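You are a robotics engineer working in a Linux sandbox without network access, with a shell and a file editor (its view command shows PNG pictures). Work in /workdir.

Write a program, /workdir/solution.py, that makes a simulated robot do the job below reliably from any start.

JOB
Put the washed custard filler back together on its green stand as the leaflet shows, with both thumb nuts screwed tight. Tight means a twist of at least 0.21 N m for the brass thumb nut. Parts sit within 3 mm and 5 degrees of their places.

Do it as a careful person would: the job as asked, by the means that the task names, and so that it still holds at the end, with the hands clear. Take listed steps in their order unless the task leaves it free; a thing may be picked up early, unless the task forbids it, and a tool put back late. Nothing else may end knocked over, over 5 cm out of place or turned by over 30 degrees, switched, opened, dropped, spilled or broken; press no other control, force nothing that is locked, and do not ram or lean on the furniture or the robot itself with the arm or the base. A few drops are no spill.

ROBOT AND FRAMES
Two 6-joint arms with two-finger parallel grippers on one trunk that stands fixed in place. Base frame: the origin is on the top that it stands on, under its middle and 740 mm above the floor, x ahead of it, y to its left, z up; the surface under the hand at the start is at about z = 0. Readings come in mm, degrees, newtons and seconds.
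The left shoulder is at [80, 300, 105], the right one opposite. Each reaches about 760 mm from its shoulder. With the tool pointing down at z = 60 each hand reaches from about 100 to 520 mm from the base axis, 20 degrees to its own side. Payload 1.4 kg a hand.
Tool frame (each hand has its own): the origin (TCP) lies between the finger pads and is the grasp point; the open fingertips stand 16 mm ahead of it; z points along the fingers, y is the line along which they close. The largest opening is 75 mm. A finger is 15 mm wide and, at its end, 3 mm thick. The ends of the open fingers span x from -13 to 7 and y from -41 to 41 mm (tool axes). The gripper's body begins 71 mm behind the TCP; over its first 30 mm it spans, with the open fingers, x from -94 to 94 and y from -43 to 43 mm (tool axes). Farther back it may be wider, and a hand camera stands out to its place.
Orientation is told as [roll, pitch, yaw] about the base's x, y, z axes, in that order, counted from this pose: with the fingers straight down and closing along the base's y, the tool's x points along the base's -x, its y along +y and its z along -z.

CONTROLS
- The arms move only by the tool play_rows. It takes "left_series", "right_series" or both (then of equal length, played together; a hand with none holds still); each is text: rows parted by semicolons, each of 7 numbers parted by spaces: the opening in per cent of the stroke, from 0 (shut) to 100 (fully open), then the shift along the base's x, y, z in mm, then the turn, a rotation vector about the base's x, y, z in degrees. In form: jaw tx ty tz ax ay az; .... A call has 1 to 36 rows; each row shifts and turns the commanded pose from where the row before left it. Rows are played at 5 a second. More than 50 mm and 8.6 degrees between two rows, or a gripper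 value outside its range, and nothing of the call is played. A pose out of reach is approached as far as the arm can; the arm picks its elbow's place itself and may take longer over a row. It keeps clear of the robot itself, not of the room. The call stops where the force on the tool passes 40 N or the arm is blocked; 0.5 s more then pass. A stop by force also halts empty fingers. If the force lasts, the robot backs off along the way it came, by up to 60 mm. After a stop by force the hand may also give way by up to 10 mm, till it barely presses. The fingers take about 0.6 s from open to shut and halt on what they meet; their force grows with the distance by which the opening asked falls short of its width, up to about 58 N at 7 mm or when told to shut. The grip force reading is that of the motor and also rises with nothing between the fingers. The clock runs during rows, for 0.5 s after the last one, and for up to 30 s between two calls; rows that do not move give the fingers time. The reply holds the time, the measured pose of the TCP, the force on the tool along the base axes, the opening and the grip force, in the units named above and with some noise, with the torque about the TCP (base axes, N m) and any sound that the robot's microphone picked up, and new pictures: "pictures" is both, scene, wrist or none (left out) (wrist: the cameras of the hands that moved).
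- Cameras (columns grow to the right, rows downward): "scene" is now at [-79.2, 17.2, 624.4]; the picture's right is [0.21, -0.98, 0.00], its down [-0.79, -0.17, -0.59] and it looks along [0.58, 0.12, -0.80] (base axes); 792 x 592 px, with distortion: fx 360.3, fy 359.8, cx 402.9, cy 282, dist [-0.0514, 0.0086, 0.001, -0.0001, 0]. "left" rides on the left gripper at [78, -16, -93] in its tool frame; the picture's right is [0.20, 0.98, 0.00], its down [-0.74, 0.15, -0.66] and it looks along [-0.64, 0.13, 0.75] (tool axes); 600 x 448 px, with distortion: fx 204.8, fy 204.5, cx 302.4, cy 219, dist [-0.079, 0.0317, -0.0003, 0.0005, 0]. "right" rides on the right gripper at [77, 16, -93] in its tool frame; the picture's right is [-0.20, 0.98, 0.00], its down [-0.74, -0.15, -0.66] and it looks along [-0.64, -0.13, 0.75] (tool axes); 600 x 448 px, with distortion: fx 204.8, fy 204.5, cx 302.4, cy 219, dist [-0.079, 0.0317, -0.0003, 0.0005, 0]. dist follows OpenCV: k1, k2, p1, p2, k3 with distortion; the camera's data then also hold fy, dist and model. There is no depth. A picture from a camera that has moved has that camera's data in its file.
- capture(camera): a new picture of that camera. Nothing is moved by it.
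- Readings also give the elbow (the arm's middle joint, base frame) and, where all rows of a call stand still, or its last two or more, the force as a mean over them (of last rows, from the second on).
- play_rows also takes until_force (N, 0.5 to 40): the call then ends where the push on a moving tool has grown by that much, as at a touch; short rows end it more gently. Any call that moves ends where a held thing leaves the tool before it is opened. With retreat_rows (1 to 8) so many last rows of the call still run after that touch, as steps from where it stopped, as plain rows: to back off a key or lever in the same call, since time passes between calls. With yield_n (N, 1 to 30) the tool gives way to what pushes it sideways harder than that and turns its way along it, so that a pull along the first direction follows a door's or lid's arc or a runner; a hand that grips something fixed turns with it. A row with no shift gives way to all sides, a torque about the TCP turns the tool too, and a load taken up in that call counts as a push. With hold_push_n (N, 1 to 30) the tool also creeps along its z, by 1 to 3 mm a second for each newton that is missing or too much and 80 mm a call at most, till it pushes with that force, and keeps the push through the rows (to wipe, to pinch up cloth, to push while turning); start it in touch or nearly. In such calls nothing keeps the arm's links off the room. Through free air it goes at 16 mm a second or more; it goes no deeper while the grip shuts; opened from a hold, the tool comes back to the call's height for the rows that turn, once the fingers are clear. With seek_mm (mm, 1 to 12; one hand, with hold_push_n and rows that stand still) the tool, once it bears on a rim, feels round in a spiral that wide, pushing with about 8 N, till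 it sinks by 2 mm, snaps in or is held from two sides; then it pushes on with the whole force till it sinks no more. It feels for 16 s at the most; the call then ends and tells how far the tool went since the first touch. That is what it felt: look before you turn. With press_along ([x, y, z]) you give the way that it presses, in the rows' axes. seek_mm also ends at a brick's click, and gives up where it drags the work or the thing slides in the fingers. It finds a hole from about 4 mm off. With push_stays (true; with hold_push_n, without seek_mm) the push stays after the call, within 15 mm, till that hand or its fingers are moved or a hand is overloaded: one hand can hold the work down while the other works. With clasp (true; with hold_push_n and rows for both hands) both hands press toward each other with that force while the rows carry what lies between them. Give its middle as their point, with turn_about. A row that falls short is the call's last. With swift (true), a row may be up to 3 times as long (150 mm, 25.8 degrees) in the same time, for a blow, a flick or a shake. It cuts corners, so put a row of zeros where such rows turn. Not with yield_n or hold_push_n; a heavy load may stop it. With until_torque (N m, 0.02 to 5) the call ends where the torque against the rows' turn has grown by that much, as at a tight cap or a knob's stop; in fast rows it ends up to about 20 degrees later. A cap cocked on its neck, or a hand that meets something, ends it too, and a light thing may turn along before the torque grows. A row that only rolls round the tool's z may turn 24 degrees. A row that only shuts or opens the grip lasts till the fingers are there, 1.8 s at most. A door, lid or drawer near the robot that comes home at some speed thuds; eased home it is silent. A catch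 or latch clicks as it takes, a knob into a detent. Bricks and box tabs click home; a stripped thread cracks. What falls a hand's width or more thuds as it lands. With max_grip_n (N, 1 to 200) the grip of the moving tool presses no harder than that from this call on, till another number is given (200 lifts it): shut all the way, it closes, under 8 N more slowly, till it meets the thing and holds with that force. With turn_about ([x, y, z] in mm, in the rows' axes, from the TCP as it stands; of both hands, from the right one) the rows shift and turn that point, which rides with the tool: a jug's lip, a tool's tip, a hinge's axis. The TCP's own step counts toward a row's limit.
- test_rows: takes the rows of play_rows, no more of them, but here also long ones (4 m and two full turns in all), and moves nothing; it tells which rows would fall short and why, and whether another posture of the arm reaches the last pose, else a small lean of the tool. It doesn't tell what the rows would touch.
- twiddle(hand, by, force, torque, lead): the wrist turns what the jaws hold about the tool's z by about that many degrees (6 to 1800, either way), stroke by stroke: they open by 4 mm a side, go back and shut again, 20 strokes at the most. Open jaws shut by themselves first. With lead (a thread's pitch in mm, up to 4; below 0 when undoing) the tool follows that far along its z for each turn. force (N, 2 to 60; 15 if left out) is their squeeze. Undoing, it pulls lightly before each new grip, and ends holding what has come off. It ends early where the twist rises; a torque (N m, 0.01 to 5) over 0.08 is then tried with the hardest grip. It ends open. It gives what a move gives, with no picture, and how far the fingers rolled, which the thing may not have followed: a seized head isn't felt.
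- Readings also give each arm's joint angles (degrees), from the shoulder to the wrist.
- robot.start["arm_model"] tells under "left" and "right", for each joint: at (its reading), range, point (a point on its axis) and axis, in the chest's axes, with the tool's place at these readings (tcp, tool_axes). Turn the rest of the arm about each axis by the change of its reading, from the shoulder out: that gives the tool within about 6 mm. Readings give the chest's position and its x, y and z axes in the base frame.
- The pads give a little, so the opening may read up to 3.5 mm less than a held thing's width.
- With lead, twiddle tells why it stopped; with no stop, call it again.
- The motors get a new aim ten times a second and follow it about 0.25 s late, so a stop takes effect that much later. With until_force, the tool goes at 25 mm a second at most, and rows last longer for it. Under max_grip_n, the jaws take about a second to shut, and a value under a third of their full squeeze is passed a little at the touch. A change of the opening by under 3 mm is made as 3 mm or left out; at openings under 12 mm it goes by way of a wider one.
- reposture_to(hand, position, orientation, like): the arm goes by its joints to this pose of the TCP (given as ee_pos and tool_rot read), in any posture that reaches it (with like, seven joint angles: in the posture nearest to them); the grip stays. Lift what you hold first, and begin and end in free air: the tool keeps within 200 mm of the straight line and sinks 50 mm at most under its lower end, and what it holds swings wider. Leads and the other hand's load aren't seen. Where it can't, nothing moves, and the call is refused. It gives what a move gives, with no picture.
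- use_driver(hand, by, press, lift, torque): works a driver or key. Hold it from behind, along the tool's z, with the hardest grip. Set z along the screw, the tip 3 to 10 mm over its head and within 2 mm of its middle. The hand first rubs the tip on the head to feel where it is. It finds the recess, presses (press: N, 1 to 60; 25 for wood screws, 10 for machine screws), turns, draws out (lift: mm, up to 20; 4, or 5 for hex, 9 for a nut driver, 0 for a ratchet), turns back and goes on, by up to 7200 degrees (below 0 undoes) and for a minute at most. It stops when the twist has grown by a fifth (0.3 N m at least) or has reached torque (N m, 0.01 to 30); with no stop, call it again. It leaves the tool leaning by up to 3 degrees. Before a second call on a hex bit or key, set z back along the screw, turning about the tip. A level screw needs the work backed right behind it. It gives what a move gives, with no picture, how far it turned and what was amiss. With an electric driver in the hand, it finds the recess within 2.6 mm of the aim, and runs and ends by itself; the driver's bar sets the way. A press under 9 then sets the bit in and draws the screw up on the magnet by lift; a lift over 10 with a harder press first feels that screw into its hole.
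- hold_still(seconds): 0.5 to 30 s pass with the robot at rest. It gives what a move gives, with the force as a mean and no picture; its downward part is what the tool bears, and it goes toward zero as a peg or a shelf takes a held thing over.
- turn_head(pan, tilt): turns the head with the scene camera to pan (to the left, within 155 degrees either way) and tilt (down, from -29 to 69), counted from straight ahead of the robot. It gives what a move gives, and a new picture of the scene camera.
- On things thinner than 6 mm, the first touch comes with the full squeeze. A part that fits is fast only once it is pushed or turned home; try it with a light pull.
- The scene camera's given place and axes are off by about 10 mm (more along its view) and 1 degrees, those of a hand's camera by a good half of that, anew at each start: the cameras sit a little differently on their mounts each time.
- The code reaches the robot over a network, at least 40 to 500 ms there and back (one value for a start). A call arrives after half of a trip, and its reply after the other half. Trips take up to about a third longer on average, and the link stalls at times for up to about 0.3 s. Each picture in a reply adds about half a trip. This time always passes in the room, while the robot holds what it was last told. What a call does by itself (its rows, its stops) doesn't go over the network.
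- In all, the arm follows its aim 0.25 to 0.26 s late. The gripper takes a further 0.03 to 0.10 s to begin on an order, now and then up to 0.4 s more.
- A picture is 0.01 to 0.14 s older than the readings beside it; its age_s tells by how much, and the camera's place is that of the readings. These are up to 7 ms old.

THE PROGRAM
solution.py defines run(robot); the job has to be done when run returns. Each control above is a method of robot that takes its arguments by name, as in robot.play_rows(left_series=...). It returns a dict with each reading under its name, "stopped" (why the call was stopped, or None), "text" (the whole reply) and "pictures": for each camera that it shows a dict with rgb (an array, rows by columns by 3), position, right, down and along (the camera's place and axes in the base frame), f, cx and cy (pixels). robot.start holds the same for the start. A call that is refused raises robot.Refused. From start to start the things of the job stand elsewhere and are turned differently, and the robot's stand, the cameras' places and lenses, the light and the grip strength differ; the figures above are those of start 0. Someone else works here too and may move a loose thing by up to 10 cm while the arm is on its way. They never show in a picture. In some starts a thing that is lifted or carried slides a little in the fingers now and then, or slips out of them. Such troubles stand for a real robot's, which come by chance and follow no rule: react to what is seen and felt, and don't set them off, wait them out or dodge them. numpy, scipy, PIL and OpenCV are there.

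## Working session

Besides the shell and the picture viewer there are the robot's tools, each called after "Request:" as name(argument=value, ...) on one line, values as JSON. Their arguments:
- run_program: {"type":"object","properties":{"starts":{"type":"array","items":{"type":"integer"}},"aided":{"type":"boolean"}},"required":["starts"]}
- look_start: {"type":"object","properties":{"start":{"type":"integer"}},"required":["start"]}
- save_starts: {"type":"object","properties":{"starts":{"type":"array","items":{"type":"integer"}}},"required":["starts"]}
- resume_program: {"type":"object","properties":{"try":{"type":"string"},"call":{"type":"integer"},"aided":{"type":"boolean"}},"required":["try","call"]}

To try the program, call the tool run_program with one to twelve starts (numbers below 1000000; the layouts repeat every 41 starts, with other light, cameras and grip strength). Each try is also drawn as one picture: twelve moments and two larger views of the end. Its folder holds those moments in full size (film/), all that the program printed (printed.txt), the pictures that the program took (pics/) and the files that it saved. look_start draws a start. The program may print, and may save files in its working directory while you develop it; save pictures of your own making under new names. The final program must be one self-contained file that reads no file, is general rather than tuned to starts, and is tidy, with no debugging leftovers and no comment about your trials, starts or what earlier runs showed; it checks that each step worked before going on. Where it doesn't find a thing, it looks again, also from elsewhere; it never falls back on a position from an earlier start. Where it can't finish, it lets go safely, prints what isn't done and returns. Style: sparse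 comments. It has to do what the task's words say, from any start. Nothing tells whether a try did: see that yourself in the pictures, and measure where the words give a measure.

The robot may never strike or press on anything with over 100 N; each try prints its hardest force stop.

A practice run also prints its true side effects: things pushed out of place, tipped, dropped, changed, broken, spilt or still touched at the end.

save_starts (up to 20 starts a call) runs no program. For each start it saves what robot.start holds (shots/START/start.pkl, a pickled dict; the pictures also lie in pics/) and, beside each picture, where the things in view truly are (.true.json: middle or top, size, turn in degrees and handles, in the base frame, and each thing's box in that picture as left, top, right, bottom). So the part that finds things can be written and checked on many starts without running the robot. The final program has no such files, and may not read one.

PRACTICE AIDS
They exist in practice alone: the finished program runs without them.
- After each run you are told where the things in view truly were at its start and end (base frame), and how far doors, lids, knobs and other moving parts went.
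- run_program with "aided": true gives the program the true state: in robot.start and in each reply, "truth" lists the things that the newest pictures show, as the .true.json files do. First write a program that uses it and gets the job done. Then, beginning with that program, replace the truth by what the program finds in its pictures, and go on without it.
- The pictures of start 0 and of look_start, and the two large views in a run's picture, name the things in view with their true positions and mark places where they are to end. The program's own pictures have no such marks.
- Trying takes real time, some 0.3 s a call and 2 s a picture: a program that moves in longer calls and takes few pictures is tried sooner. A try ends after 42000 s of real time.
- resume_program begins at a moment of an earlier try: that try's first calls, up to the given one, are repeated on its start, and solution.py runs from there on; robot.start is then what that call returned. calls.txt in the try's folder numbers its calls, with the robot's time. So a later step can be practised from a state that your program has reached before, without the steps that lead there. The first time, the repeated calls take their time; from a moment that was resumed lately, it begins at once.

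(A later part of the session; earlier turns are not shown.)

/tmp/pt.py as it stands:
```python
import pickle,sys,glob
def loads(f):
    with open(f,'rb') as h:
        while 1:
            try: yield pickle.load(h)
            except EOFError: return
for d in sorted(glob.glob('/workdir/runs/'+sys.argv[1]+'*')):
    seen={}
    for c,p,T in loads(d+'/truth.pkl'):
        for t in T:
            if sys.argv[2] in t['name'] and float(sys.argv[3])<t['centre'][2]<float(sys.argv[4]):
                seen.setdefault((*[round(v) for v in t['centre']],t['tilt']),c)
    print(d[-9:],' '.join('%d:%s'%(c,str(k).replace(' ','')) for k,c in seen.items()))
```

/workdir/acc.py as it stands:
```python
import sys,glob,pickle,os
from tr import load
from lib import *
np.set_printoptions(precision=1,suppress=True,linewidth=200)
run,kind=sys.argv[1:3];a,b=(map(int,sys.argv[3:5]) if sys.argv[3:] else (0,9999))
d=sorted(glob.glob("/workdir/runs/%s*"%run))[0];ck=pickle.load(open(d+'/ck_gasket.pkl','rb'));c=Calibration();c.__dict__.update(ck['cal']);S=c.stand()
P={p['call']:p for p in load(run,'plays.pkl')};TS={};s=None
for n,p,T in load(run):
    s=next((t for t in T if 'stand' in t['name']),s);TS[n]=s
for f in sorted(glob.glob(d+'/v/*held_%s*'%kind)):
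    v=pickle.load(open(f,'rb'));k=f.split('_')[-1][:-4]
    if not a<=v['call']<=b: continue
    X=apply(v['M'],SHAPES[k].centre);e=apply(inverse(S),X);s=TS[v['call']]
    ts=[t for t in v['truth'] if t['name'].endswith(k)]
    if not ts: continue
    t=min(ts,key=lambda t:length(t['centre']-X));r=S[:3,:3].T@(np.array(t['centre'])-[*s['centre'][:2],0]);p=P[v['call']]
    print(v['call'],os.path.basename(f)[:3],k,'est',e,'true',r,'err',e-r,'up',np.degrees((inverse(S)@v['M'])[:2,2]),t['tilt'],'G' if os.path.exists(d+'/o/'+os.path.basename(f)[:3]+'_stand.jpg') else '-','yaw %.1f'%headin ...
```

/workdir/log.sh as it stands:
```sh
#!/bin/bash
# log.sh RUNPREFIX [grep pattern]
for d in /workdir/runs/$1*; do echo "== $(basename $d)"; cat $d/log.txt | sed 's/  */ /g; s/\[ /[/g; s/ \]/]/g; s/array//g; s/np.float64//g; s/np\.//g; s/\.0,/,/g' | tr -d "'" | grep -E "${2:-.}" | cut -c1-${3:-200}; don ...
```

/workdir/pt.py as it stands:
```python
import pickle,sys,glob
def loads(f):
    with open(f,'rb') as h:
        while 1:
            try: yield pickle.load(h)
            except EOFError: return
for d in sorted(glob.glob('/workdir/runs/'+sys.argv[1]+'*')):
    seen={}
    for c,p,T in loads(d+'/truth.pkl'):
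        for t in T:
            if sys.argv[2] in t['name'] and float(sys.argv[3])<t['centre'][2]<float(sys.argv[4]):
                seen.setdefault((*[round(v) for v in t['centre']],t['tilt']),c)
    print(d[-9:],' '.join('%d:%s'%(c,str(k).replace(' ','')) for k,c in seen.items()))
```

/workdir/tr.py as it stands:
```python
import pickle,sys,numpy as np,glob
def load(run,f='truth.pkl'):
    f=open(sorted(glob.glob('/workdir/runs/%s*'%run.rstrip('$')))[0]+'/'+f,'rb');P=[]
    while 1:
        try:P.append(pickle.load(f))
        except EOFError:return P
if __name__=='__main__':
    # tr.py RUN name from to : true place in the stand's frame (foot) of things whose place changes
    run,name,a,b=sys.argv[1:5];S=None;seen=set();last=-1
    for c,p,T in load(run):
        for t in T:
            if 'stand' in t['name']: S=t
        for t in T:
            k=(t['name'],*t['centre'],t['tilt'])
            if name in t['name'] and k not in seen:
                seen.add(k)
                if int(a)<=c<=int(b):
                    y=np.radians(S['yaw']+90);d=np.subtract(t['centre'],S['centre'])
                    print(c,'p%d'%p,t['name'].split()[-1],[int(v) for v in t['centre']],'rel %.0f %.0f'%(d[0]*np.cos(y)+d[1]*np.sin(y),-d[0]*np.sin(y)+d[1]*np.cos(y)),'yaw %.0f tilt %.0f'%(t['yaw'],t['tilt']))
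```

Request:
run_program(starts=[1,2,9,10,11,13,14,23,24,27,36], aided=true)

```text
start 1: the program ran to its end; ended at 1479 s after 563 calls; force stops 0; side effects: none; picture: runs/055_start1/film.png
truly, at the start (base frame, mm): custard filler stand middle [292.0, -48.0, 84.0], turned -91.0 degrees; white nozzle middle [113.0, 49.0, 26.0], turned 99.0 degrees; white nozzle middle [277.0, 525.0, 13.0], turned 39.0 degrees; blue gasket middle [255.0, -360.0, 18.0], turned -90.0 degrees; red valve middle [245.0, 320.0, 42.0], turned -90.0 degrees; red valve middle [245.0, 250.0, 42.0], turned -90.0 degrees; red valve middle [245.0, 180.0, 42.0], turned -90.0 degrees; amber barrel middle [143.0, 225.0, 31.0], turned 39.0 degrees; amber barrel middle [532.0, 378.0, 31.0], turned 48.0 degrees; amber barrel middle [461.0, 158.0, 31.0], turned 75.0 degrees; clamp plate middle [345.0, -360.0, 19.0], turned -90.0 degrees; wooden push bar middle [425.0, -210.0, 9.0], turned 75.0 degrees; black piston middle [450.0, -44.0, 44.0], turned -107.0 degrees; black piston middle [457.0, 36.0, 44.0], turned 154.0 degrees; black piston middle [152.0, -172.0, 44.0], turned 22.0 degrees; brass thumb nut middle [181.0, 39.0, 9.0], turned -82.0 degrees
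truly, at the end (base frame, mm): custard filler stand middle [292.0, -48.0, 84.0], turned -91.0 degrees; blue gasket middle [292.0, -47.0, 82.0], turned 89.0 degrees; amber barrel middle [292.0, -125.0, 115.0], turned 99.0 degrees; amber barrel middle [292.0, -48.0, 115.0], turned -29.0 degrees; amber barrel middle [294.0, 28.0, 115.0], turned 43.0 degrees; clamp plate middle [293.0, -47.0, 149.0], turned 89.0 degrees; wooden push bar middle [292.0, -48.0, 197.0], turned 89.0 degrees; black piston middle [294.0, 29.0, 162.0], turned -93.0 degrees; black piston middle [292.0, -48.0, 162.0], turned 152.0 degrees; black piston middle [292.0, -124.0, 162.0], turned 52.0 degrees; brass thumb nut middle [290.0, -170.0, 160.0], turned -158.0 degrees; brass thumb nut middle [294.0, 74.0, 160.0], turned 115.0 degrees
43 the right arm was stopped: it fell short | 61 the nozzle is not where it was | 563 The filler is together and both nuts are tight. cpu 67 wall 3110 rss 270

start 2: the program ran to its end; ended at 1461 s after 584 calls; force stops 0; side effects: none; picture: runs/055_start2/film.png
truly, at the start (base frame, mm): custard filler stand middle [357.0, 86.0, 84.0], turned -92.0 degrees; white nozzle middle [233.0, 226.0, 26.0], turned 178.0 degrees; white nozzle middle [151.0, 276.0, 26.0], turned -92.0 degrees; white nozzle middle [153.0, 427.0, 26.0], turned 143.0 degrees; blue gasket middle [305.0, -210.0, 18.0], turned -90.0 degrees; red valve middle [295.0, 470.0, 42.0], turned -90.0 degrees; red valve middle [295.0, 400.0, 42.0], turned -90.0 degrees; red valve middle [295.0, 330.0, 42.0], turned -90.0 degrees; amber barrel middle [523.0, 273.0, 31.0], turned 100.0 degrees; amber barrel middle [408.0, 291.0, 31.0], turned 145.0 degrees; amber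 barrel middle [164.0, 549.0, 31.0], turned 98.0 degrees; clamp plate middle [395.0, -210.0, 19.0], turned -90.0 degrees; wooden push bar middle [549.0, -74.0, 9.0], turned 88.0 degrees; black piston middle [154.0, 171.0, 44.0], turned 138.0 degrees; black piston middle [534.0, 140.0, 44.0], turned -143.0 degrees; black piston middle [122.0, -38.0, 44.0], turned 20.0 degrees
truly, at the end (base frame, mm): custard filler stand middle [357.0, 86.0, 84.0], turned -92.0 degrees; blue gasket middle [357.0, 86.0, 82.0], turned -92.0 degrees; amber barrel middle [356.0, 85.0, 115.0], turned 68.0 degrees; amber barrel middle [359.0, 161.0, 115.0], turned 98.0 degrees; amber barrel middle [352.0, 10.0, 115.0], turned -39.0 degrees; clamp plate middle [356.0, 87.0, 149.0], turned -92.0 degrees; wooden push bar middle [356.0, 85.0, 197.0], turned 88.0 degrees; black piston middle [352.0, 9.0, 162.0], turned 91.0 degrees; black piston middle [358.0, 161.0, 162.0], turned -116.0 degrees; black piston middle [356.0, 85.0, 162.0], turned 62.0 degrees; brass thumb nut middle [362.0, 208.0, 160.0], turned -90.0 degrees; brass thumb nut middle [352.0, -36.0, 160.0], turned 74.0 degrees
584 The filler is together and both nuts are tight. cpu 60 wall 3146 rss 277

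start 9: the program ran to its end; ended at 2268 s after 553 calls; force stops 0; side effects: none; picture: runs/055_start9/film.png
truly, at the start (base frame, mm): custard filler stand middle [315.0, -50.0, 84.0], turned -90.0 degrees; white nozzle middle [28.0, 168.0, 26.0], turned -4.0 degrees; white nozzle middle [491.0, -70.0, 26.0], turned 156.0 degrees; blue gasket middle [255.0, -360.0, 18.0], turned -90.0 degrees; red valve middle [245.0, 320.0, 42.0], turned -90.0 degrees; red valve middle [245.0, 250.0, 42.0], turned -90.0 degrees; red valve middle [245.0, 180.0, 42.0], turned -90.0 degrees; amber barrel middle [461.0, 209.0, 31.0], turned 61.0 degrees; amber barrel middle [210.0, 129.0, 31.0], turned 1.0 degrees; amber barrel middle [109.0, -87.0, 31.0], turned 80.0 degrees; clamp plate middle [345.0, -360.0, 19.0], turned -90.0 degrees; wooden push bar middle [412.0, -247.0, 19.0], turned 95.0 degrees; black piston middle [447.0, 285.0, 44.0], turned -93.0 degrees; black piston middle [208.0, -134.0, 44.0], turned 154.0 degrees; black piston middle [180.0, 25.0, 44.0], turned -73.0 degrees; brass thumb nut middle [115.0, 82.0, 9.0], turned -109.0 degrees
truly, at the end (base frame, mm): custard filler stand middle [315.0, -50.0, 84.0], turned -90.0 degrees; blue gasket middle [315.0, -50.0, 82.0], turned 90.0 degrees; amber barrel middle [315.0, 27.0, 115.0], turned 16.0 degrees; amber barrel middle [315.0, -51.0, 115.0], turned -29.0 degrees; amber barrel middle [315.0, -127.0, 115.0], turned 50.0 degrees; clamp plate middle [315.0, -50.0, 149.0], turned 90.0 degrees; wooden push bar middle [412.0, -247.0, 19.0], turned 95.0 degrees; black piston middle [447.0, 285.0, 44.0], turned -93.0 degrees; black piston middle [208.0, -134.0, 44.0], turned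 154.0 degrees; black piston middle [180.0, 25.0, 44.0], turned -73.0 degrees; brass thumb nut middle [315.0, -172.0, 168.0], turned -155.0 degrees; brass thumb nut middle [315.0, 72.0, 168.0], turned -35.0 degrees
51 the left hand has nowhere to look from | 357 a nut is not to be found | 385 a nut is not to be found | 413 a nut is not to be found | 434 the left hand has nowhere to look from | 440 a nut is not to be found | 468 a nut is not to be found | 490 the left hand has nowhere to look from | 496 a nut is not to be found | 524 a nut is not to be found | 552 a nut is not to be found | 552 Giving up: too many tries have failed | 553 Not done: 1 x nut not in place, 3 x piston not in place, 1 x bar not i cpu 97 wall 2025 rss 273

start 10: the program ran to its end; ended at 820 s after 276 calls; force stops 0; side effects: none; picture: runs/055_start10/film.png
truly, at the start (base frame, mm): custard filler stand middle [360.0, 226.0, 84.0], turned -91.0 degrees; white nozzle middle [520.0, 541.0, 26.0], turned 104.0 degrees; white nozzle middle [466.0, 356.0, 26.0], turned 73.0 degrees; white nozzle middle [229.0, 377.0, 26.0], turned 22.0 degrees; blue gasket middle [190.0, 15.0, 2.0], turned -70.0 degrees; red valve middle [295.0, 570.0, 42.0], turned -90.0 degrees; red valve middle [295.0, 500.0, 42.0], turned -90.0 degrees; red valve middle [295.0, 430.0, 42.0], turned -90.0 degrees; amber barrel middle [555.0, 657.0, 31.0], turned -22.0 degrees; amber barrel middle [350.0, 680.0, 31.0], turned 99.0 degrees; amber barrel middle [434.0, 465.0, 31.0], turned 61.0 degrees; clamp plate middle [395.0, -110.0, 19.0], turned -90.0 degrees; wooden push bar middle [109.0, 97.0, 9.0], turned -76.0 degrees; black piston middle [232.0, 274.0, 44.0], turned 79.0 degrees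; black piston middle [583.0, -73.0, 44.0], turned -167.0 degrees; black piston middle [494.0, 49.0, 44.0], turned -54.0 degrees
truly, at the end (base frame, mm): custard filler stand middle [360.0, 226.0, 84.0], turned -91.0 degrees; white nozzle middle [357.0, 150.0, 74.0], turned 9.0 degrees; white nozzle middle [360.0, 226.0, 74.0], turned 41.0 degrees; white nozzle middle [361.0, 302.0, 74.0], turned -71.0 degrees; blue gasket middle [360.0, 226.0, 82.0], turned -91.0 degrees; amber barrel middle [357.0, 151.0, 115.0], turned -78.0 degrees; amber barrel middle [360.0, 227.0, 115.0], turned -4.0 degrees; amber barrel middle [361.0, 303.0, 115.0], turned -15.0 degrees; clamp plate middle [360.0, 226.0, 149.0], turned -91.0 degrees; wooden push bar middle [109.0, 97.0, 9.0], turned -76.0 degrees; black piston middle [232.0, 274.0, 44.0], turned 79.0 degrees; black piston middle [583.0, -73.0, 44.0], turned -167.0 degrees; black piston middle [494.0, 49.0, 44.0], turned -54.0 degrees; brass thumb nut middle [363.0, 348.0, 168.0], turned 33.0 degrees; brass thumb nut middle [45.0, 171.0, 9.0], turned 103.0 degrees
no room over the place | 243 no room over the place | 246 the nut cannot be taken as planned | 251 the nut cannot be taken as planned | 256 the nut cannot be taken as planned | 260 the nut cannot be taken as planned | 263 the nut cannot be taken as planned | 267 the nut cannot be taken as planned | 271 the nut cannot be taken as planned | 275 the nut cannot be taken as planned | 275 Giving up: too many tries have failed | 276 Not done: 1 x nut not in place, 3 x piston not in place, 1 x bar not i cpu 68 wall 870 rss 273

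start 11: the program ran to its end; ended at 1503 s after 556 calls; force stops 0; side effects: none; picture: runs/055_start11/film.png
truly, at the start (base frame, mm): custard filler stand middle [365.0, 0.0, 84.0], turned -90.0 degrees; white nozzle middle [487.0, 387.0, 26.0], turned -149.0 degrees; white nozzle middle [150.0, 271.0, 26.0], turned 5.0 degrees; white nozzle middle [177.0, -22.0, 26.0], turned -28.0 degrees; blue gasket middle [305.0, -310.0, 18.0], turned -90.0 degrees; red valve middle [295.0, 370.0, 42.0], turned -90.0 degrees; red valve middle [295.0, 300.0, 42.0], turned -90.0 degrees; red valve middle [295.0, 230.0, 42.0], turned -90.0 degrees; amber barrel middle [459.0, 312.0, 31.0], turned 38.0 degrees; amber barrel middle [439.0, 235.0, 31.0], turned -117.0 degrees; amber barrel middle [215.0, 274.0, 31.0], turned -166.0 degrees; clamp plate middle [395.0, -310.0, 19.0], turned -90.0 degrees; wooden push bar middle [544.0, -266.0, 9.0], turned -91.0 degrees; black piston middle [484.0, -206.0, 44.0], turned -114.0 degrees; black piston middle [513.0, -123.0, 44.0], turned 13.0 degrees; black piston middle [266.0, 22.0, 44.0], turned -73.0 degrees
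truly, at the end (base frame, mm): custard filler stand middle [365.0, 0.0, 84.0], turned -90.0 degrees; blue gasket middle [364.0, 0.0, 82.0], turned 90.0 degrees; amber barrel middle [363.0, -76.0, 115.0], turned -7.0 degrees; amber barrel middle [364.0, 1.0, 115.0], turned -147.0 degrees; amber barrel middle [364.0, 76.0, 115.0], turned 119.0 degrees; clamp plate middle [365.0, 0.0, 149.0], turned 90.0 degrees; wooden push bar middle [364.0, 0.0, 197.0], turned -90.0 degrees; black piston middle [364.0, 0.0, 163.0], turned -81.0 degrees; black piston middle [363.0, -76.0, 162.0], turned 14.0 degrees; black piston middle [364.0, 76.0, 162.0], turned -28.0 degrees; brass thumb nut middle [365.0, -122.0, 160.0], turned -2.0 degrees; brass thumb nut middle [365.0, 122.0, 160.0], turned -94.0 degrees
556 The filler is together and both nuts are tight. cpu 62 wall 3003 rss 274

start 13: the program ran to its end; ended at 1912 s after 529 calls; force stops 0; side effects: none; picture: runs/055_start13/film.png
truly, at the start (base frame, mm): custard filler stand middle [248.0, 20.0, 84.0], turned 97.0 degrees; white nozzle middle [487.0, 134.0, 26.0], turned -140.0 degrees; white nozzle middle [400.0, 86.0, 26.0], turned 59.0 degrees; white nozzle middle [523.0, 287.0, 26.0], turned -31.0 degrees; blue gasket middle [255.0, -310.0, 18.0], turned -90.0 degrees; red valve middle [245.0, 370.0, 42.0], turned -90.0 degrees; red valve middle [245.0, 300.0, 42.0], turned -90.0 degrees; red valve middle [245.0, 230.0, 42.0], turned -90.0 degrees; amber barrel middle [247.0, 468.0, 31.0], turned 81.0 degrees; amber barrel middle [425.0, 411.0, 31.0], turned -80.0 degrees; amber barrel middle [157.0, 259.0, 31.0], turned -53.0 degrees; clamp plate middle [345.0, -310.0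, 19.0], turned -90.0 degrees; wooden push bar middle [490.0, -97.0, 25.0], turned -91.0 degrees; black piston middle [110.0, 129.0, 44.0], turned -35.0 degrees; black piston middle [422.0, -41.0, 44.0], turned -26.0 degrees; black piston middle [420.0, -160.0, 44.0], turned -40.0 degrees
truly, at the end (base frame, mm): custard filler stand middle [248.0, 20.0, 84.0], turned 97.0 degrees; blue gasket middle [248.0, 20.0, 82.0], turned -82.0 degrees; amber barrel middle [248.0, 20.0, 115.0], turned 26.0 degrees; amber barrel middle [258.0, -55.0, 115.0], turned -148.0 degrees; amber barrel middle [238.0, 95.0, 115.0], turned -121.0 degrees; clamp plate middle [248.0, 20.0, 149.0], turned 98.0 degrees; wooden push bar middle [483.0, -95.0, 25.0], turned -114.0 degrees; black piston middle [110.0, 129.0, 44.0], turned -35.0 degrees; black piston middle [440.0, 20.0, 23.0], turned -164.0 degrees; black piston middle [420.0, -160.0, 44.0], turned -40.0 degrees; brass thumb nut middle [494.0, -78.0, 9.0], turned -179.0 degrees; brass thumb nut middle [264.0, -101.0, 168.0], turned 58.0 degrees
e found | 300 a nut is not to be found | 320 a nut is not to be found | 340 a nut is not to be found | 361 a nut is not to be found | 382 a nut is not to be found | 404 a nut is not to be found | 424 a nut is not to be found | 444 a nut is not to be found | 466 a nut is not to be found | 486 a nut is not to be found | 506 a nut is not to be found | 527 a nut is not to be found | 527 Giving up: too many tries have failed | 529 Not done: 1 x nut not in place, 3 x piston not in place, 1 x bar not i cpu 111 wall 1699 rss 279

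start 14: the program ran to its end; ended at 2097 s after 621 calls; force stops 0; side effects: none; picture: runs/055_start14/film.png
truly, at the start (base frame, mm): custard filler stand middle [358.0, 87.0, 84.0], turned -91.0 degrees; white nozzle middle [124.0, 136.0, 26.0], turned 155.0 degrees; white nozzle middle [533.0, 522.0, 26.0], turned 40.0 degrees; blue gasket middle [305.0, -210.0, 18.0], turned -90.0 degrees; red valve middle [295.0, 470.0, 42.0], turned -90.0 degrees; red valve middle [295.0, 400.0, 42.0], turned -90.0 degrees; red valve middle [295.0, 330.0, 42.0], turned -90.0 degrees; amber barrel middle [598.0, 505.0, 31.0], turned 19.0 degrees; amber barrel middle [476.0, 319.0, 31.0], turned -30.0 degrees; amber barrel middle [403.0, 312.0, 31.0], turned 16.0 degrees; clamp plate middle [395.0, -210.0, 19.0], turned -90.0 degrees; wooden push bar middle [475.0, -210.0, 25.0], turned -90.0 degrees; black piston middle [170.0, 293.0, 44.0], turned -110.0 degrees; black piston middle [236.0, 179.0, 44.0], turned 174.0 degrees; black piston middle [578.0, -223.0, 44.0], turned -42.0 degrees; brass thumb nut middle [195.0, -28.0, 9.0], turned -7.0 degrees
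truly, at the end (base frame, mm): custard filler stand middle [358.0, 87.0, 84.0], turned -91.0 degrees; blue gasket middle [358.0, 87.0, 82.0], turned -91.0 degrees; amber barrel middle [358.0, 12.0, 115.0], turned -41.0 degrees; amber barrel middle [358.0, 88.0, 115.0], turned -61.0 degrees; amber barrel middle [359.0, 163.0, 115.0], turned -30.0 degrees; clamp plate middle [359.0, 87.0, 149.0], turned -91.0 degrees; wooden push bar middle [475.0, -210.0, 25.0], turned -90.0 degrees; black piston middle [353.0, 177.0, 178.0], turned -53.0 degrees; black piston middle [358.0, 88.0, 162.0], turned 160.0 degrees; black piston middle [358.0, 11.0, 162.0], turned -26.0 degrees; brass thumb nut middle [360.0, 209.0, 160.0], turned 10.0 degrees; brass thumb nut middle [357.0, -35.0, 160.0], turned 83.0 degrees; leaflet middle [650.0, 115.0, 133.0], turned -93.0 degrees
540 the piston is not in its place | 565 a piston is not to be found | 587 a piston is not to be found | 611 a piston is not to be found | P: raise RuntimeError('cap')
                                               ^^^^^^^^^^^^^^^^^^^^^^^^^
RuntimeError: cap
 cpu 124 wall 4002 rss 275

start 23: the program ran to its end; ended at 1618 s after 589 calls; force stops 0; side effects: none; picture: runs/055_start23/film.png
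truly, at the start (base frame, mm): custard filler stand middle [372.0, -113.0, 84.0], turned -90.0 degrees; white nozzle middle [193.0, 43.0, 26.0], turned -152.0 degrees; white nozzle middle [441.0, 198.0, 26.0], turned 18.0 degrees; white nozzle middle [81.0, 2.0, 26.0], turned -125.0 degrees; blue gasket middle [305.0, -410.0, 18.0], turned -90.0 degrees; red valve middle [295.0, 270.0, 42.0], turned -90.0 degrees; red valve middle [295.0, 200.0, 42.0], turned -90.0 degrees; red valve middle [295.0, 130.0, 42.0], turned -90.0 degrees; amber barrel middle [288.0, 362.0, 31.0], turned 28.0 degrees; amber barrel middle [256.0, -89.0, 31.0], turned -6.0 degrees; amber barrel middle [522.0, -183.0, 31.0], turned -95.0 degrees; clamp plate middle [395.0, -410.0, 19.0], turned -90.0 degrees; wooden push bar middle [525.0, -415.0, 16.0], turned -106.0 degrees; black piston middle [402.0, 129.0, 44.0], turned 153.0 degrees; black piston middle [498.0, -38.0, 44.0], turned 30.0 degrees; black piston middle [484.0, 39.0, 44.0], turned -100.0 degrees
truly, at the end (base frame, mm): custard filler stand middle [372.0, -113.0, 84.0], turned -90.0 degrees; blue gasket middle [372.0, -113.0, 82.0], turned 90.0 degrees; amber barrel middle [371.0, -36.0, 115.0], turned -62.0 degrees; amber barrel middle [372.0, -189.0, 115.0], turned -6.0 degrees; amber barrel middle [373.0, -112.0, 115.0], turned -79.0 degrees; clamp plate middle [372.0, -114.0, 149.0], turned 90.0 degrees; wooden push bar middle [372.0, -113.0, 197.0], turned -89.0 degrees; black piston middle [372.0, -113.0, 162.0], turned 154.0 degrees; black piston middle [372.0, -189.0, 162.0], turned -30.0 degrees; black piston middle [371.0, -37.0, 162.0], turned -121.0 degrees; brass thumb nut middle [372.0, 9.0, 160.0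], turned 177.0 degrees; brass thumb nut middle [372.0, -235.0, 160.0], turned -106.0 degrees
93 the nozzle has shifted | 96 the nozzle is not where it was | 106 the right arm was stopped: it fell short | 565 the bar is not in the fingers | 589 The filler is together and both nuts are tight. cpu 67 wall 3258 rss 275

start 24: the program ran to its end; ended at 1689 s after 659 calls; force stops 0; side effects: none; picture: runs/055_start24/film.png
truly, at the start (base frame, mm): custard filler stand middle [361.0, 2.0, 84.0], turned -93.0 degrees; white nozzle middle [637.0, 302.0, 26.0], turned -59.0 degrees; white nozzle middle [149.0, 311.0, 26.0], turned 28.0 degrees; white nozzle middle [538.0, -42.0, 26.0], turned -48.0 degrees; blue gasket middle [305.0, -310.0, 18.0], turned -90.0 degrees; red valve middle [295.0, 370.0, 42.0], turned -90.0 degrees; red valve middle [295.0, 300.0, 42.0], turned -90.0 degrees; red valve middle [295.0, 230.0, 42.0], turned -90.0 degrees; amber barrel middle [485.0, 448.0, 31.0], turned 160.0 degrees; amber barrel middle [249.0, 122.0, 31.0], turned -169.0 degrees; amber barrel middle [252.0, 482.0, 31.0], turned -137.0 degrees; clamp plate middle [395.0, -310.0, 19.0], turned -90.0 degrees; wooden push bar middle [475.0, -310.0, 25.0], turned -90.0 degrees; black piston middle [582.0, -260.0, 44.0], turned -122.0 degrees; black piston middle [510.0, 69.0, 44.0], turned -154.0 degrees; black piston middle [469.0, -74.0, 44.0], turned 136.0 degrees
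truly, at the end (base frame, mm): custard filler stand middle [361.0, 2.0, 84.0], turned -93.0 degrees; blue gasket middle [360.0, 2.0, 82.0], turned 87.0 degrees; amber barrel middle [365.0, 77.0, 115.0], turned 83.0 degrees; amber barrel middle [361.0, 1.0, 115.0], turned -172.0 degrees; amber barrel middle [357.0, -75.0, 115.0], turned 176.0 degrees; clamp plate middle [361.0, 2.0, 149.0], turned 87.0 degrees; wooden push bar middle [361.0, 2.0, 197.0], turned 87.0 degrees; black piston middle [361.0, 2.0, 162.0], turned -81.0 degrees; black piston middle [365.0, 77.0, 162.0], turned -127.0 degrees; black piston middle [357.0, -74.0, 162.0], turned 118.0 degrees; brass thumb nut middle [368.0, 124.0, 160.0], turned 125.0 degrees; brass thumb nut middle [354.0, -120.0, 160.0], turned 98.0 degrees
210 the barrel is not in the fingers | 659 The filler is together and both nuts are tight. cpu 62 wall 3368 rss 278

start 27: the program ran to its end; ended at 1556 s after 609 calls; force stops 0; side effects: none; picture: runs/055_start27/film.png
truly, at the start (base frame, mm): custard filler stand middle [350.0, 176.0, 84.0], turned -86.0 degrees; white nozzle middle [469.0, 379.0, 26.0], turned 167.0 degrees; white nozzle middle [77.0, 434.0, 13.0], turned 176.0 degrees; white nozzle middle [225.0, 123.0, 26.0], turned -74.0 degrees; blue gasket middle [255.0, -160.0, 18.0], turned -90.0 degrees; red valve middle [245.0, 520.0, 42.0], turned -90.0 degrees; red valve middle [245.0, 450.0, 42.0], turned -90.0 degrees; amber barrel middle [84.0, 560.0, 31.0], turned 110.0 degrees; amber barrel middle [276.0, 633.0, 31.0], turned 39.0 degrees; amber barrel middle [136.0, 180.0, 31.0], turned 174.0 degrees; clamp plate middle [345.0, -160.0, 19.0], turned -90.0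 degrees; wooden push bar middle [515.0, -188.0, 17.0], turned 143.0 degrees; black piston middle [497.0, 78.0, 44.0], turned -107.0 degrees; black piston middle [442.0, -38.0, 44.0], turned -113.0 degrees; brass thumb nut middle [460.0, 139.0, 9.0], turned -29.0 degrees; brass thumb nut middle [67.0, 67.0, 9.0], turned -158.0 degrees
truly, at the end (base frame, mm): custard filler stand middle [350.0, 176.0, 84.0], turned -86.0 degrees; blue gasket middle [350.0, 176.0, 82.0], turned -86.0 degrees; amber barrel middle [355.0, 101.0, 115.0], turned -169.0 degrees; amber barrel middle [345.0, 251.0, 115.0], turned 18.0 degrees; amber barrel middle [349.0, 177.0, 115.0], turned 163.0 degrees; clamp plate middle [350.0, 177.0, 149.0], turned -86.0 degrees; wooden push bar middle [349.0, 176.0, 197.0], turned -86.0 degrees; black piston middle [354.0, 102.0, 162.0], turned -70.0 degrees; black piston middle [349.0, 177.0, 162.0], turned -72.0 degrees; black piston middle [344.0, 252.0, 163.0], turned -95.0 degrees; brass thumb nut middle [342.0, 298.0, 160.0], turned 11.0 degrees; brass thumb nut middle [358.0, 55.0, 160.0], turned -100.0 degrees
158 the barrel is not in the fingers | 171 the barrel is not in the fingers | 509 the piston is not in the fingers | 609 The filler is together and both nuts are tight. cpu 83 wall 3023 rss 275

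start 36: the program ran to its end; ended at 983 s after 355 calls; force stops 0; side effects: none; picture: runs/055_start36/film.png
truly, at the start (base frame, mm): custard filler stand middle [368.0, 117.0, 84.0], turned -88.0 degrees; white nozzle middle [148.0, 194.0, 26.0], turned 87.0 degrees; white nozzle middle [418.0, 470.0, 26.0], turned -175.0 degrees; white nozzle middle [247.0, 429.0, 26.0], turned 10.0 degrees; blue gasket middle [305.0, -210.0, 18.0], turned -90.0 degrees; red valve middle [295.0, 470.0, 42.0], turned -90.0 degrees; red valve middle [295.0, 400.0, 42.0], turned -90.0 degrees; red valve middle [295.0, 330.0, 42.0], turned -90.0 degrees; amber barrel middle [472.0, 574.0, 31.0], turned -146.0 degrees; amber barrel middle [151.0, 297.0, 31.0], turned -30.0 degrees; amber barrel middle [482.0, 185.0, 31.0], turned 71.0 degrees; clamp plate middle [395.0, -210.0, 19.0], turned -90.0 degrees; wooden push bar middle [534.0, -212.0, 9.0], turned 89.0 degrees; black piston middle [494.0, 270.0, 44.0], turned 160.0 degrees; black piston middle [423.0, 331.0, 44.0], turned 178.0 degrees; black piston middle [267.0, -7.0, 44.0], turned -1.0 degrees
truly, at the end (base frame, mm): custard filler stand middle [368.0, 117.0, 84.0], turned -88.0 degrees; white nozzle middle [365.0, 194.0, 74.0], turned 58.0 degrees; blue gasket middle [368.0, 118.0, 82.0], turned -88.0 degrees; amber barrel middle [370.0, 43.0, 115.0], turned 117.0 degrees; amber barrel middle [368.0, 117.0, 115.0], turned 152.0 degrees; amber barrel middle [366.0, 193.0, 115.0], turned 28.0 degrees; clamp plate middle [368.0, 118.0, 149.0], turned -88.0 degrees; wooden push bar middle [534.0, -212.0, 9.0], turned 89.0 degrees; black piston middle [494.0, 270.0, 44.0], turned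 160.0 degrees; black piston middle [423.0, 331.0, 44.0], turned 178.0 degrees; black piston middle [267.0, -7.0, 44.0], turned -1.0 degrees; brass thumb nut middle [364.0, 239.0, 168.0], turned -116.0 degrees; brass thumb nut middle [75.0, 173.0, 9.0], turned 30.0 degrees
fell short | 339 the right arm was stopped: it fell short | 342 the right arm was stopped: it fell short | 345 the right arm was stopped: it fell short | 348 the right arm was stopped: it fell short | 348 Giving up: too many tries have failed | 349 the right arm was stopped: it fell short | 352 the right arm was stopped: it fell short | 355 the right arm was stopped: it fell short | 355 Not done: the hands are not clear | 355 Not done: 1 x nut not in place, 3 x piston not in place, 1 x bar not i cpu 94 wall 1069 rss 282
```

```bash
cd /workdir; L(){ ./log.sh $1 "${3:-.}" 190 | sed -n "/== $1\$/,/== .*[0-9]x/p" | sed -n "/checkpoint $2/,\$p"; }; L 055_start9 plate | head -20; L 055_start13 plate | head -24
```

```text
[223 760s p72] checkpoint plate
[224 765s p73] gauge True [0.73 0.65 0.3] jump [-0.13 -2.35 -1.14 -0.3 0.05 -0.11] stand [316.88 -49.13] 0.15
[233 790s p75] pick (nut, right, [118, 85, -1.0], 17)
[236 804s p76] enter (nut, ([0.5, 0.4, -0.]))
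[236 804s p76] lower [1.2 -121.2 159.8]
[239 810s p77] q nut True [0.87 0.53 1.]
[239 810s p77] on_seat (nut, -122, -0.5)
[243 826s p79] refine nut False [-0.01 0. 1.] at [437.83 39.27 -1.07] lean 0.2 jump [0. 0. 0. 0. 0. 0.]
[243 826s p79] refine nut False [-0.01 0. 1.] at [437.83 39.27 -1.07] lean 0.2 jump [0. 0. 0. 0. 0. 0.]
[243 826s p79] >> the nut is not where it was
[245 829s p80] adopt nut [463. 93. 9.] lean 0 match 1.33
[245 829s p80] scan hand [nut] -> [] 0.1s
[253 852s p82] !! play_rows stopped in row 8 (left hand): the held thing left the tool; the commanded pose is now the measured one {}
[253 852s p82] >> the nut is not in the fingers
[257 859s p83] adopt nut [438. 77. 6.] lean 0 match 1.12
[257 859s p83] scan hand [nut] -> [] 0.2s
[265 881s p85] pick (nut, left, [438, 78, -4.0], 17)
[269 895s p86] enter (nut, ([-0.4, 0.2, -0.]))
[269 895s p86] lower [-1. 122.4 160.8]
[272 901s p87] q nut False [0.4 0.5 1.]
[246 741s p93] checkpoint plate
[247 745s p94] scan hand [nut] -> [nut] 0.0s
[254 761s p96] pick (nut, right, [102, -97, -1.0], 10)
[257 772s p97] enter (nut, ([-0.1, 0.2, -0.]))
[257 772s p97] lower [-0.3 -121.5 160.7]
[260 776s p98] q nut True [0.85 0.62 1.]
[260 776s p98] on_seat (nut, -122, -0.5)
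[260 776s p98] scan hand [nut] -> [nut] 0.3s
[262 783s p99] scan head [nut] -> [nut] 0.2s
[263 784s p100] scan head [nut] -> [nut] 0.0s
[264 786s p101] scan head [nut] -> [nut] 0.2s
[265 792s p102] scan hand [nut] -> [nut] 0.0s
[266 799s p103] scan hand [nut] -> [nut] 0.0s
[267 802s p104] scan hand [nut] -> [nut] 0.0s
[268 806s p105] scan hand [nut] -> [nut] 0.0s
[269 809s p106] scan hand [nut] -> [nut] 0.0s
[270 813s p107] scan hand [nut] -> [nut] 0.0s
[272 822s p108] scan hand [nut] -> [nut] 0.0s
[274 832s p109] scan hand [nut] -> [nut] 0.0s
[276 841s p110] scan hand [nut] -> [nut] 0.2s
[277 844s p111] scan hand [nut] -> [nut] 0.0s
[278 850s p112] scan hand [nut] -> [nut] 0.2s
[279 856s p113] scan hand [nut] -> [nut] 0.0s
[280 861s p114] scan hand [nut] -> [nut] 0.0s
```

```bash
cd /workdir && L(){ ./log.sh $1 "${3:-.}" 230 | sed -n "/checkpoint $2/,\$p"; }; L 055_start14 nut | sed -n 11,24p; L 055_start36 plate | sed -n 7,30p | uniq -f3 -c; L 055_start10 plate | sed -n 7,70p | uniq -f3 -c | head -14
```

```text
[510 1554s p107] on_seat (piston, 0, -1.0)
[511 1559s p108] gauge True [0.89 0.71 0.28] jump [2.18 0.73 1.42 0.17 -0.4 0.01] stand [361.72 90.25] -0.55
[519 1581s p109] pick (piston, left, [172, 296, -3.0], -23)
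[526 1608s p111] enter (piston, ([0.7, 0.4, -0.]))
[534 1622s p111] push False
[537 1630s p112] q piston False [0.23 0.43 0.94]
[539 1642s p113] q piston False [-0. 0.41 0.6]
[540 1647s p114] q piston False [-0.03 0.13 0.51]
[540 1647s p114] on_seat (piston, 76, None)
[540 1647s p114] >> the piston is not in its place
[542 1650s p115] scan hand [piston] -> [piston] 0.0s
[544 1656s p116] scan head [piston] -> [piston] 1.9s
[545 1660s p117] scan head [piston] -> [piston] 2.5s
[546 1665s p118] scan head [piston] -> [piston] 1.9s
      9 [300 922s p108] allowed False
      1 [309 922s p108] !! test_rows None {every row is in reach: }
      1 [309 922s p108] allowed True
      1 [312 933s p110] !! play_rows None {right hand out of reach, approached as far as the arm can: "row 1 (row 1: the arm would meet the robots body; short by 24.0 mm and 3.0 degrees)"}
      1 [312 933s p110] >> the right hand has met something
      1 [314 935s p110] !! play_rows None {right hand out of reach, approached as far as the arm can: "row 1 (row 1: the arm would meet the robots body; short by 27.0 mm and 2.0 degrees)"}
      1 [315 937s p110] !! play_rows None {right hand out of reach, approached as far as the arm can: "row 1 (row 1: the arm would meet the robots body; short by 31.0 mm and 4.0 degrees)"}
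      1 [315 937s p110] >> the right arm was stopped: it fell short
      1 [317 939s p110] !! play_rows None {right hand out of reach, approached as far as the arm can: "row 1 (row 1: the arm would meet the robots body; short by 27.0 mm and 2.0 degrees)"}
      1 [318 940s p110] !! play_rows None {right hand out of reach, approached as far as the arm can: "row 1 (row 1: the arm would meet the robots body; short by 31.0 mm and 4.0 degrees)"}
      1 [318 940s p110] >> the right arm was stopped: it fell short
      1 [320 942s p110] !! play_rows None {right hand out of reach, approached as far as the arm can: "row 1 (row 1: the arm would meet the robots body; short by 25.0 mm and 2.0 degrees)"}
      1 [321 944s p110] !! play_rows None {right hand out of reach, approached as far as the arm can: "row 1 (row 1: the arm would meet the robots body; short by 33.0 mm and 4.0 degrees)"}
      1 [321 944s p110] >> the right arm was stopped: it fell short
      1 [323 946s p110] !! play_rows None {right hand out of reach, approached as far as the arm can: "row 1 (row 1: the arm would meet the robots body; short by 26.0 mm and 2.0 degrees)"}
      1 [324 947s p110] !! play_rows None {right hand out of reach, approached as far as the arm can: "row 1 (row 1: the arm would meet the robots body; short by 33.0 mm and 4.0 degrees)"}
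      2 [233 681s p81] >> no room over the place
      7 [235 689s p82] allowed False
      1 [241 689s p82] >> the nut cannot be taken as planned
      2 [243 699s p82] >> no room over the place
      2 [245 706s p83] allowed False
      1 [246 706s p83] >> the nut cannot be taken as planned
      1 [250 721s p84] gauge True [0.75 0.83 0.18] jump [-0.24 -2.46 0.83 -0.5 0. -0.01] stand [356.24 233.6] -1.13
      1 [251 721s p84] allowed False
      1 [251 721s p84] >> the nut cannot be taken as planned
      1 [256 738s p85] allowed False
      4 [256 738s p85] >> the nut cannot be taken as planned
      1 [271 798s p89] allowed False
      2 [271 798s p89] >> the nut cannot be taken as planned
      1 [275 814s p90] >> Giving up: too many tries have failed
```

```bash
cd /workdir && python pt.py 055_start9 nut -50 200 | cut -c1-600; ./log.sh 055_start9 'q nut|on_seat .nut|not in its' | head -8; python pt.py 055_start13 piston 0 200; python pt.py 055_start13 bar 0 28;python pt.py 055_start13 nut 0 28;  python tr.py 055_start14 piston 511 545 | cut -d' ' -f1,4- | tr '\n' ';'; python acc.py 055_start14 piston 515 540; ./log.sh 055_start13 'parts|>> [^a]|!!|pick' 700 | head -14
```

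```text
55_start9 1:(115,82,9,0) 278:(315,-172,168,0) 278:(315,72,168,180)
== 055_start9
[239 810s p77] q nut True [0.87 0.53 1.]
[239 810s p77] on_seat (nut, -122, -0.5)
[272 901s p87] q nut False [0.4 0.5 1.]
[273 906s p88] q nut False [0.17 0.55 1.]
[274 913s p89] q nut False [0.2 0.45 1.]
[274 913s p89] on_seat (nut, 122, None)
[274 913s p89] >> the nut is not in its place
5_start13 1:(110,129,44,0) 1:(422,-41,44,0) 1:(420,-160,44,0) 48:(423,-41,44,0) 58:(423,-41,44,1) 59:(423,-42,44,2) 60:(423,-42,44,1) 61:(422,-42,44,2) 62:(428,-41,45,22) 63:(440,20,23,81)
5_start13 1:(490,-97,25,9) 63:(483,-95,25,10)
5_start13 262:(494,-78,9,0)
517 [167, 293, 44] rel -195 203 yaw -110 tilt 3;518 [167, 288, 44] rel -194 198 yaw -115 tilt 0;519 [169, 288, 83] rel -192 198 yaw -115 tilt 9;520 [361, 157, 207] rel 2 70 yaw -56 tilt 2;521 [359, 164, 201] rel -0 77 yaw -56 tilt 2;522 [361, 163, 202] rel 2 76 yaw -56 tilt 2;523 [359, 161, 195] rel -0 74 yaw -56 tilt 2;524 [359, 161, 202] rel -0 74 yaw -56 tilt 2;525 [361, 161, 202] rel 2 74 yaw -56 tilt 4;526 [360, 162, 195] rel 1 75 yaw -56 tilt 4;527 [361, 162, 195] rel 2 75 yaw -56 tilt 4;530 [360, 164, 194] rel 1 77 yaw -57 tilt 7;531 [360, 163, 194] rel 1 76 yaw -58 tilt 6;532 [360, 164, 194] rel 1 77 yaw -58 tilt 6;533 [359, 164, 194] rel -0 77 yaw -58 tilt 7;534 [359, 165, 193] rel -0 78 yaw -58 tilt 8;536 [352, 177, 178] rel -8 90 yaw -53 tilt 27;537 [353, 177, 178] rel -7 90 yaw -53 tilt 27;520 110 piston est [  0.9  71.4 204.5] true [  2.3  70.  207. ] err [-1.5  1.4 -2.5] up [-0.5 -1.2] 2 G yaw 59.6 34.0
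524 111 piston est [ -1.   74.9 199.4] true [  0.3  74.  202. ] err [-1.3  0.9 -2.6] up [ 1.1 -1.6] 2 G yaw 59.2 34.0
== 055_start13
[34 174s p28] parts [(gasket, 251, -309, 19, 1.5), (plate, 343, -312, 15, 1.4), (rack, 273, 300, 1, 1.4), (bar, 501, -100, 3, 1.6), (valve, 245, 229, 23, 2.5), (valve, 245, 300, 24, 2.4), (valve, 244, 369, 24, 2.2), (piston, 108, 127, -1, 1.3), (piston, 419, -161, -1, 1.5), (piston, 421, -37, -2, 1.6), (barrel, 246, 467, 1, 1.7), (barrel, 424, 411, 0, 1.5), (barrel, 156, 259, -1, 1.5), (nut, 102, -97, 0, 1.3), (nozzle, 398, 84, -1, 1.4), (nozzle, 486, 132, 0, 1.6), (nozzle, 523, 286, 0, 1.4)] missing [nut] [leaflet, rails]
[43 205s p30] pick (gasket, right, [252, -313, 17.0], 10/-0)
[47 217s p32] !! play_rows stopped in row 5 (right hand): the held thing left the tool; the commanded pose is now the measured one {}
[47 217s p32] >> the right hand has met something
[62 255s p36] pick (gasket, left, [361, 36, -0.0], 17/-30)
[85 320s p46] pick (nozzle, left, [399, 84, 0.0], 10)
[100 357s p50] pick (nozzle, left, [523, 287, 2.0], 17)
[129 420s p56] pick (nozzle, left, [486, 133, 1.0], 17)
[144 459s p60] pick (valve, left, [244, 300, 24.0], 9)
[159 496s p65] pick (valve, left, [244, 371, 25.0], 10)
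[173 531s p69] pick (valve, left, [244, 229, 23.0], 17)
[187 568s p73] pick (barrel, left, [246, 469, 1.0], 10)
[201 608s p77] pick (barrel, left, [424, 411, 1.0], 17)
```

```bash
cd /workdir && for s in 24 27 23; do ./log.sh 055_start$s '>>|!!|adopt|allowed' 200 | uniq -f3 -c; done; cat runs/055_start1/log.txt | grep -E '>>|!!|adopt|allowed' | cut -c1-220; python pt.py 055_start24 barrel 0 100;  python pt.py 055_start27 barrel 0 100; python pt.py 055_start27 piston 0 100; python pt.py 055_start23 nozzle 0 40;python pt.py 055_start23 bar 0 60; python pt.py 055_start13 gasket 0 400 | cut -c1-500
```

```text
      1 == 055_start24
      1 [102 328s p34] !! test_rows None {every row is in reach: }
      1 [102 328s p34] allowed True
      1 [210 624s p66] !! play_rows stopped in row 10 (left hand): the held thing left the tool; the commanded pose is now the measured one {}
      1 [210 624s p66] >> the barrel is not in the fingers
      1 [215 635s p68] adopt barrel [512. 366. 26.] lean 83 match 1.04
      1 [659 1689s p135] >> The filler is together and both nuts are tight.
      1 == 055_start27
      1 [158 483s p56] !! play_rows stopped in row 8 (left hand): the held thing left the tool; the commanded pose is now the measured one {}
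      1 [158 483s p56] >> the barrel is not in the fingers
      1 [171 510s p60] !! play_rows stopped in row 1 (left hand): the held thing left the tool; the commanded pose is now the measured one {}
      1 [171 510s p60] >> the barrel is not in the fingers
      1 [193 566s p66] adopt barrel [245. 653. 21.] lean 90 match 1.38
      1 [193 566s p66] adopt barrel [135. 667. 21.] lean 90 match 1.29
      1 [509 1308s p109] !! play_rows stopped in row 7 (left hand): the held thing left the tool; the commanded pose is now the measured one {}
      1 [509 1308s p109] >> the piston is not in the fingers
      1 [560 1428s p120] adopt piston [559. 426. 44.] lean 0 match 1.41
      1 [609 1556s p133] >> The filler is together and both nuts are tight.
      1 == 055_start23
      1 [93 322s p39] >> the nozzle has shifted
      1 [96 329s p40] >> the nozzle is not where it was
      1 [99 334s p41] adopt nozzle [79. -9. 13.] lean 77 match 1.49
      2 [101 340s p42] allowed False
      1 [103 340s p42] !! test_rows None {every row is in reach: }
      1 [103 340s p42] allowed True
      1 [106 348s p43] !! play_rows None {right hand out of reach, approached as far as the arm can: "row 5 (row 5: the arm would meet the robots body; short by 3.0 mm and 0.0 degrees)"}
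      1 [106 348s p43] >> the right arm was stopped: it fell short
      1 [110 353s p44] !! test_rows None {every row is in reach: }
      1 [110 353s p44] allowed True
      1 [512 1415s p111] !! play_rows None {left hand out of reach, approached as far as the arm can: "row 1 (row 1: the arm cant take that pose from this posture; short by 0.0 mm and 3.0 degrees)"}
      1 [565 1555s p122] >> the bar is not in the fingers
      1 [570 1562s p123] adopt bar [543. -421. 10.] lean 1 match 1.89
      1 [589 1618s p131] >> The filler is together and both nuts are tight.
[43 188s p26] >> the right arm was stopped: it fell short
[61 238s p33] >> the nozzle is not where it was
[64 248s p34] adopt nozzle [279. 522.  13.] lean 77 match 1.51
[65 248s p34] !! test_rows None {'every row is in reach': ''}
[65 248s p34] allowed True
[563 1479s p121] >> The filler is together and both nuts are tight.
5_start24 1:(485,448,31,0) 1:(249,122,31,0) 1:(252,482,31,0) 209:(485,448,67,0) 210:(526,369,31,0) 220:(250,122,31,0) 221:(250,122,71,0) 236:(252,483,31,0) 237:(252,483,72,0) 252:(526,369,70,0)
5_start27 1:(84,560,31,0) 1:(276,633,31,0) 1:(136,180,31,0) 93:(83,560,32,3) 94:(83,561,32,3) 95:(85,559,33,6) 96:(84,563,31,0) 157:(86,563,72,0) 158:(137,679,22,90) 159:(123,709,22,90) 160:(132,677,22,90) 161:(135,666,22,90) 169:(276,632,31,0) 170:(277,633,36,0) 171:(239,655,24,85) 172:(245,652,22,90) 184:(137,181,72,0) 201:(245,652,21,90) 202:(244,651,62,90) 215:(135,664,21,90) 216:(135,664,63,90)
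5_start27 1:(497,78,44,0) 1:(442,-38,44,0) 3:(565,428,44,0) 509:(561,427,44,1) 512:(560,427,44,0) 521:(442,-39,44,0) 522:(443,-39,81,1) 545:(497,78,81,0) 568:(560,428,44,0) 569:(560,427,82,0)
5_start23 1:(193,43,26,0) 1:(441,198,26,0) 1:(81,2,26,0) 80:(441,199,26,1) 92:(77,-42,28,135) 93:(80,-10,13,77) 115:(79,-9,13,77)
5_start23 1:(288,362,31,0) 1:(256,-89,31,0) 1:(522,-183,31,0) 1:(525,-415,16,43) 196:(256,-88,31,0) 211:(288,363,31,0) 563:(530,-416,9,0) 564:(531,-416,9,0) 565:(543,-421,9,0) 577:(544,-421,9,0) 578:(544,-421,52,0)
5_start13 1:(255,-310,18,0) 43:(255,-311,58,0) 44:(185,12,183,5) 45:(250,19,184,8) 46:(249,19,176,6) 47:(348,38,35,18) 48:(364,38,2,0) 62:(363,39,42,0) 63:(309,28,185,5) 64:(179,11,184,1) 65:(248,18,182,1) 66:(247,21,175,1) 67:(246,20,175,1) 68:(249,19,162,0) 69:(248,20,153,1) 70:(248,19,141,0) 71:(248,20,131,1) 72:(248,20,112,0) 73:(248,20,91,1) 74:(248,20,86,0) 76:(248,20,82,0) 119:(248,19,82,0)
```

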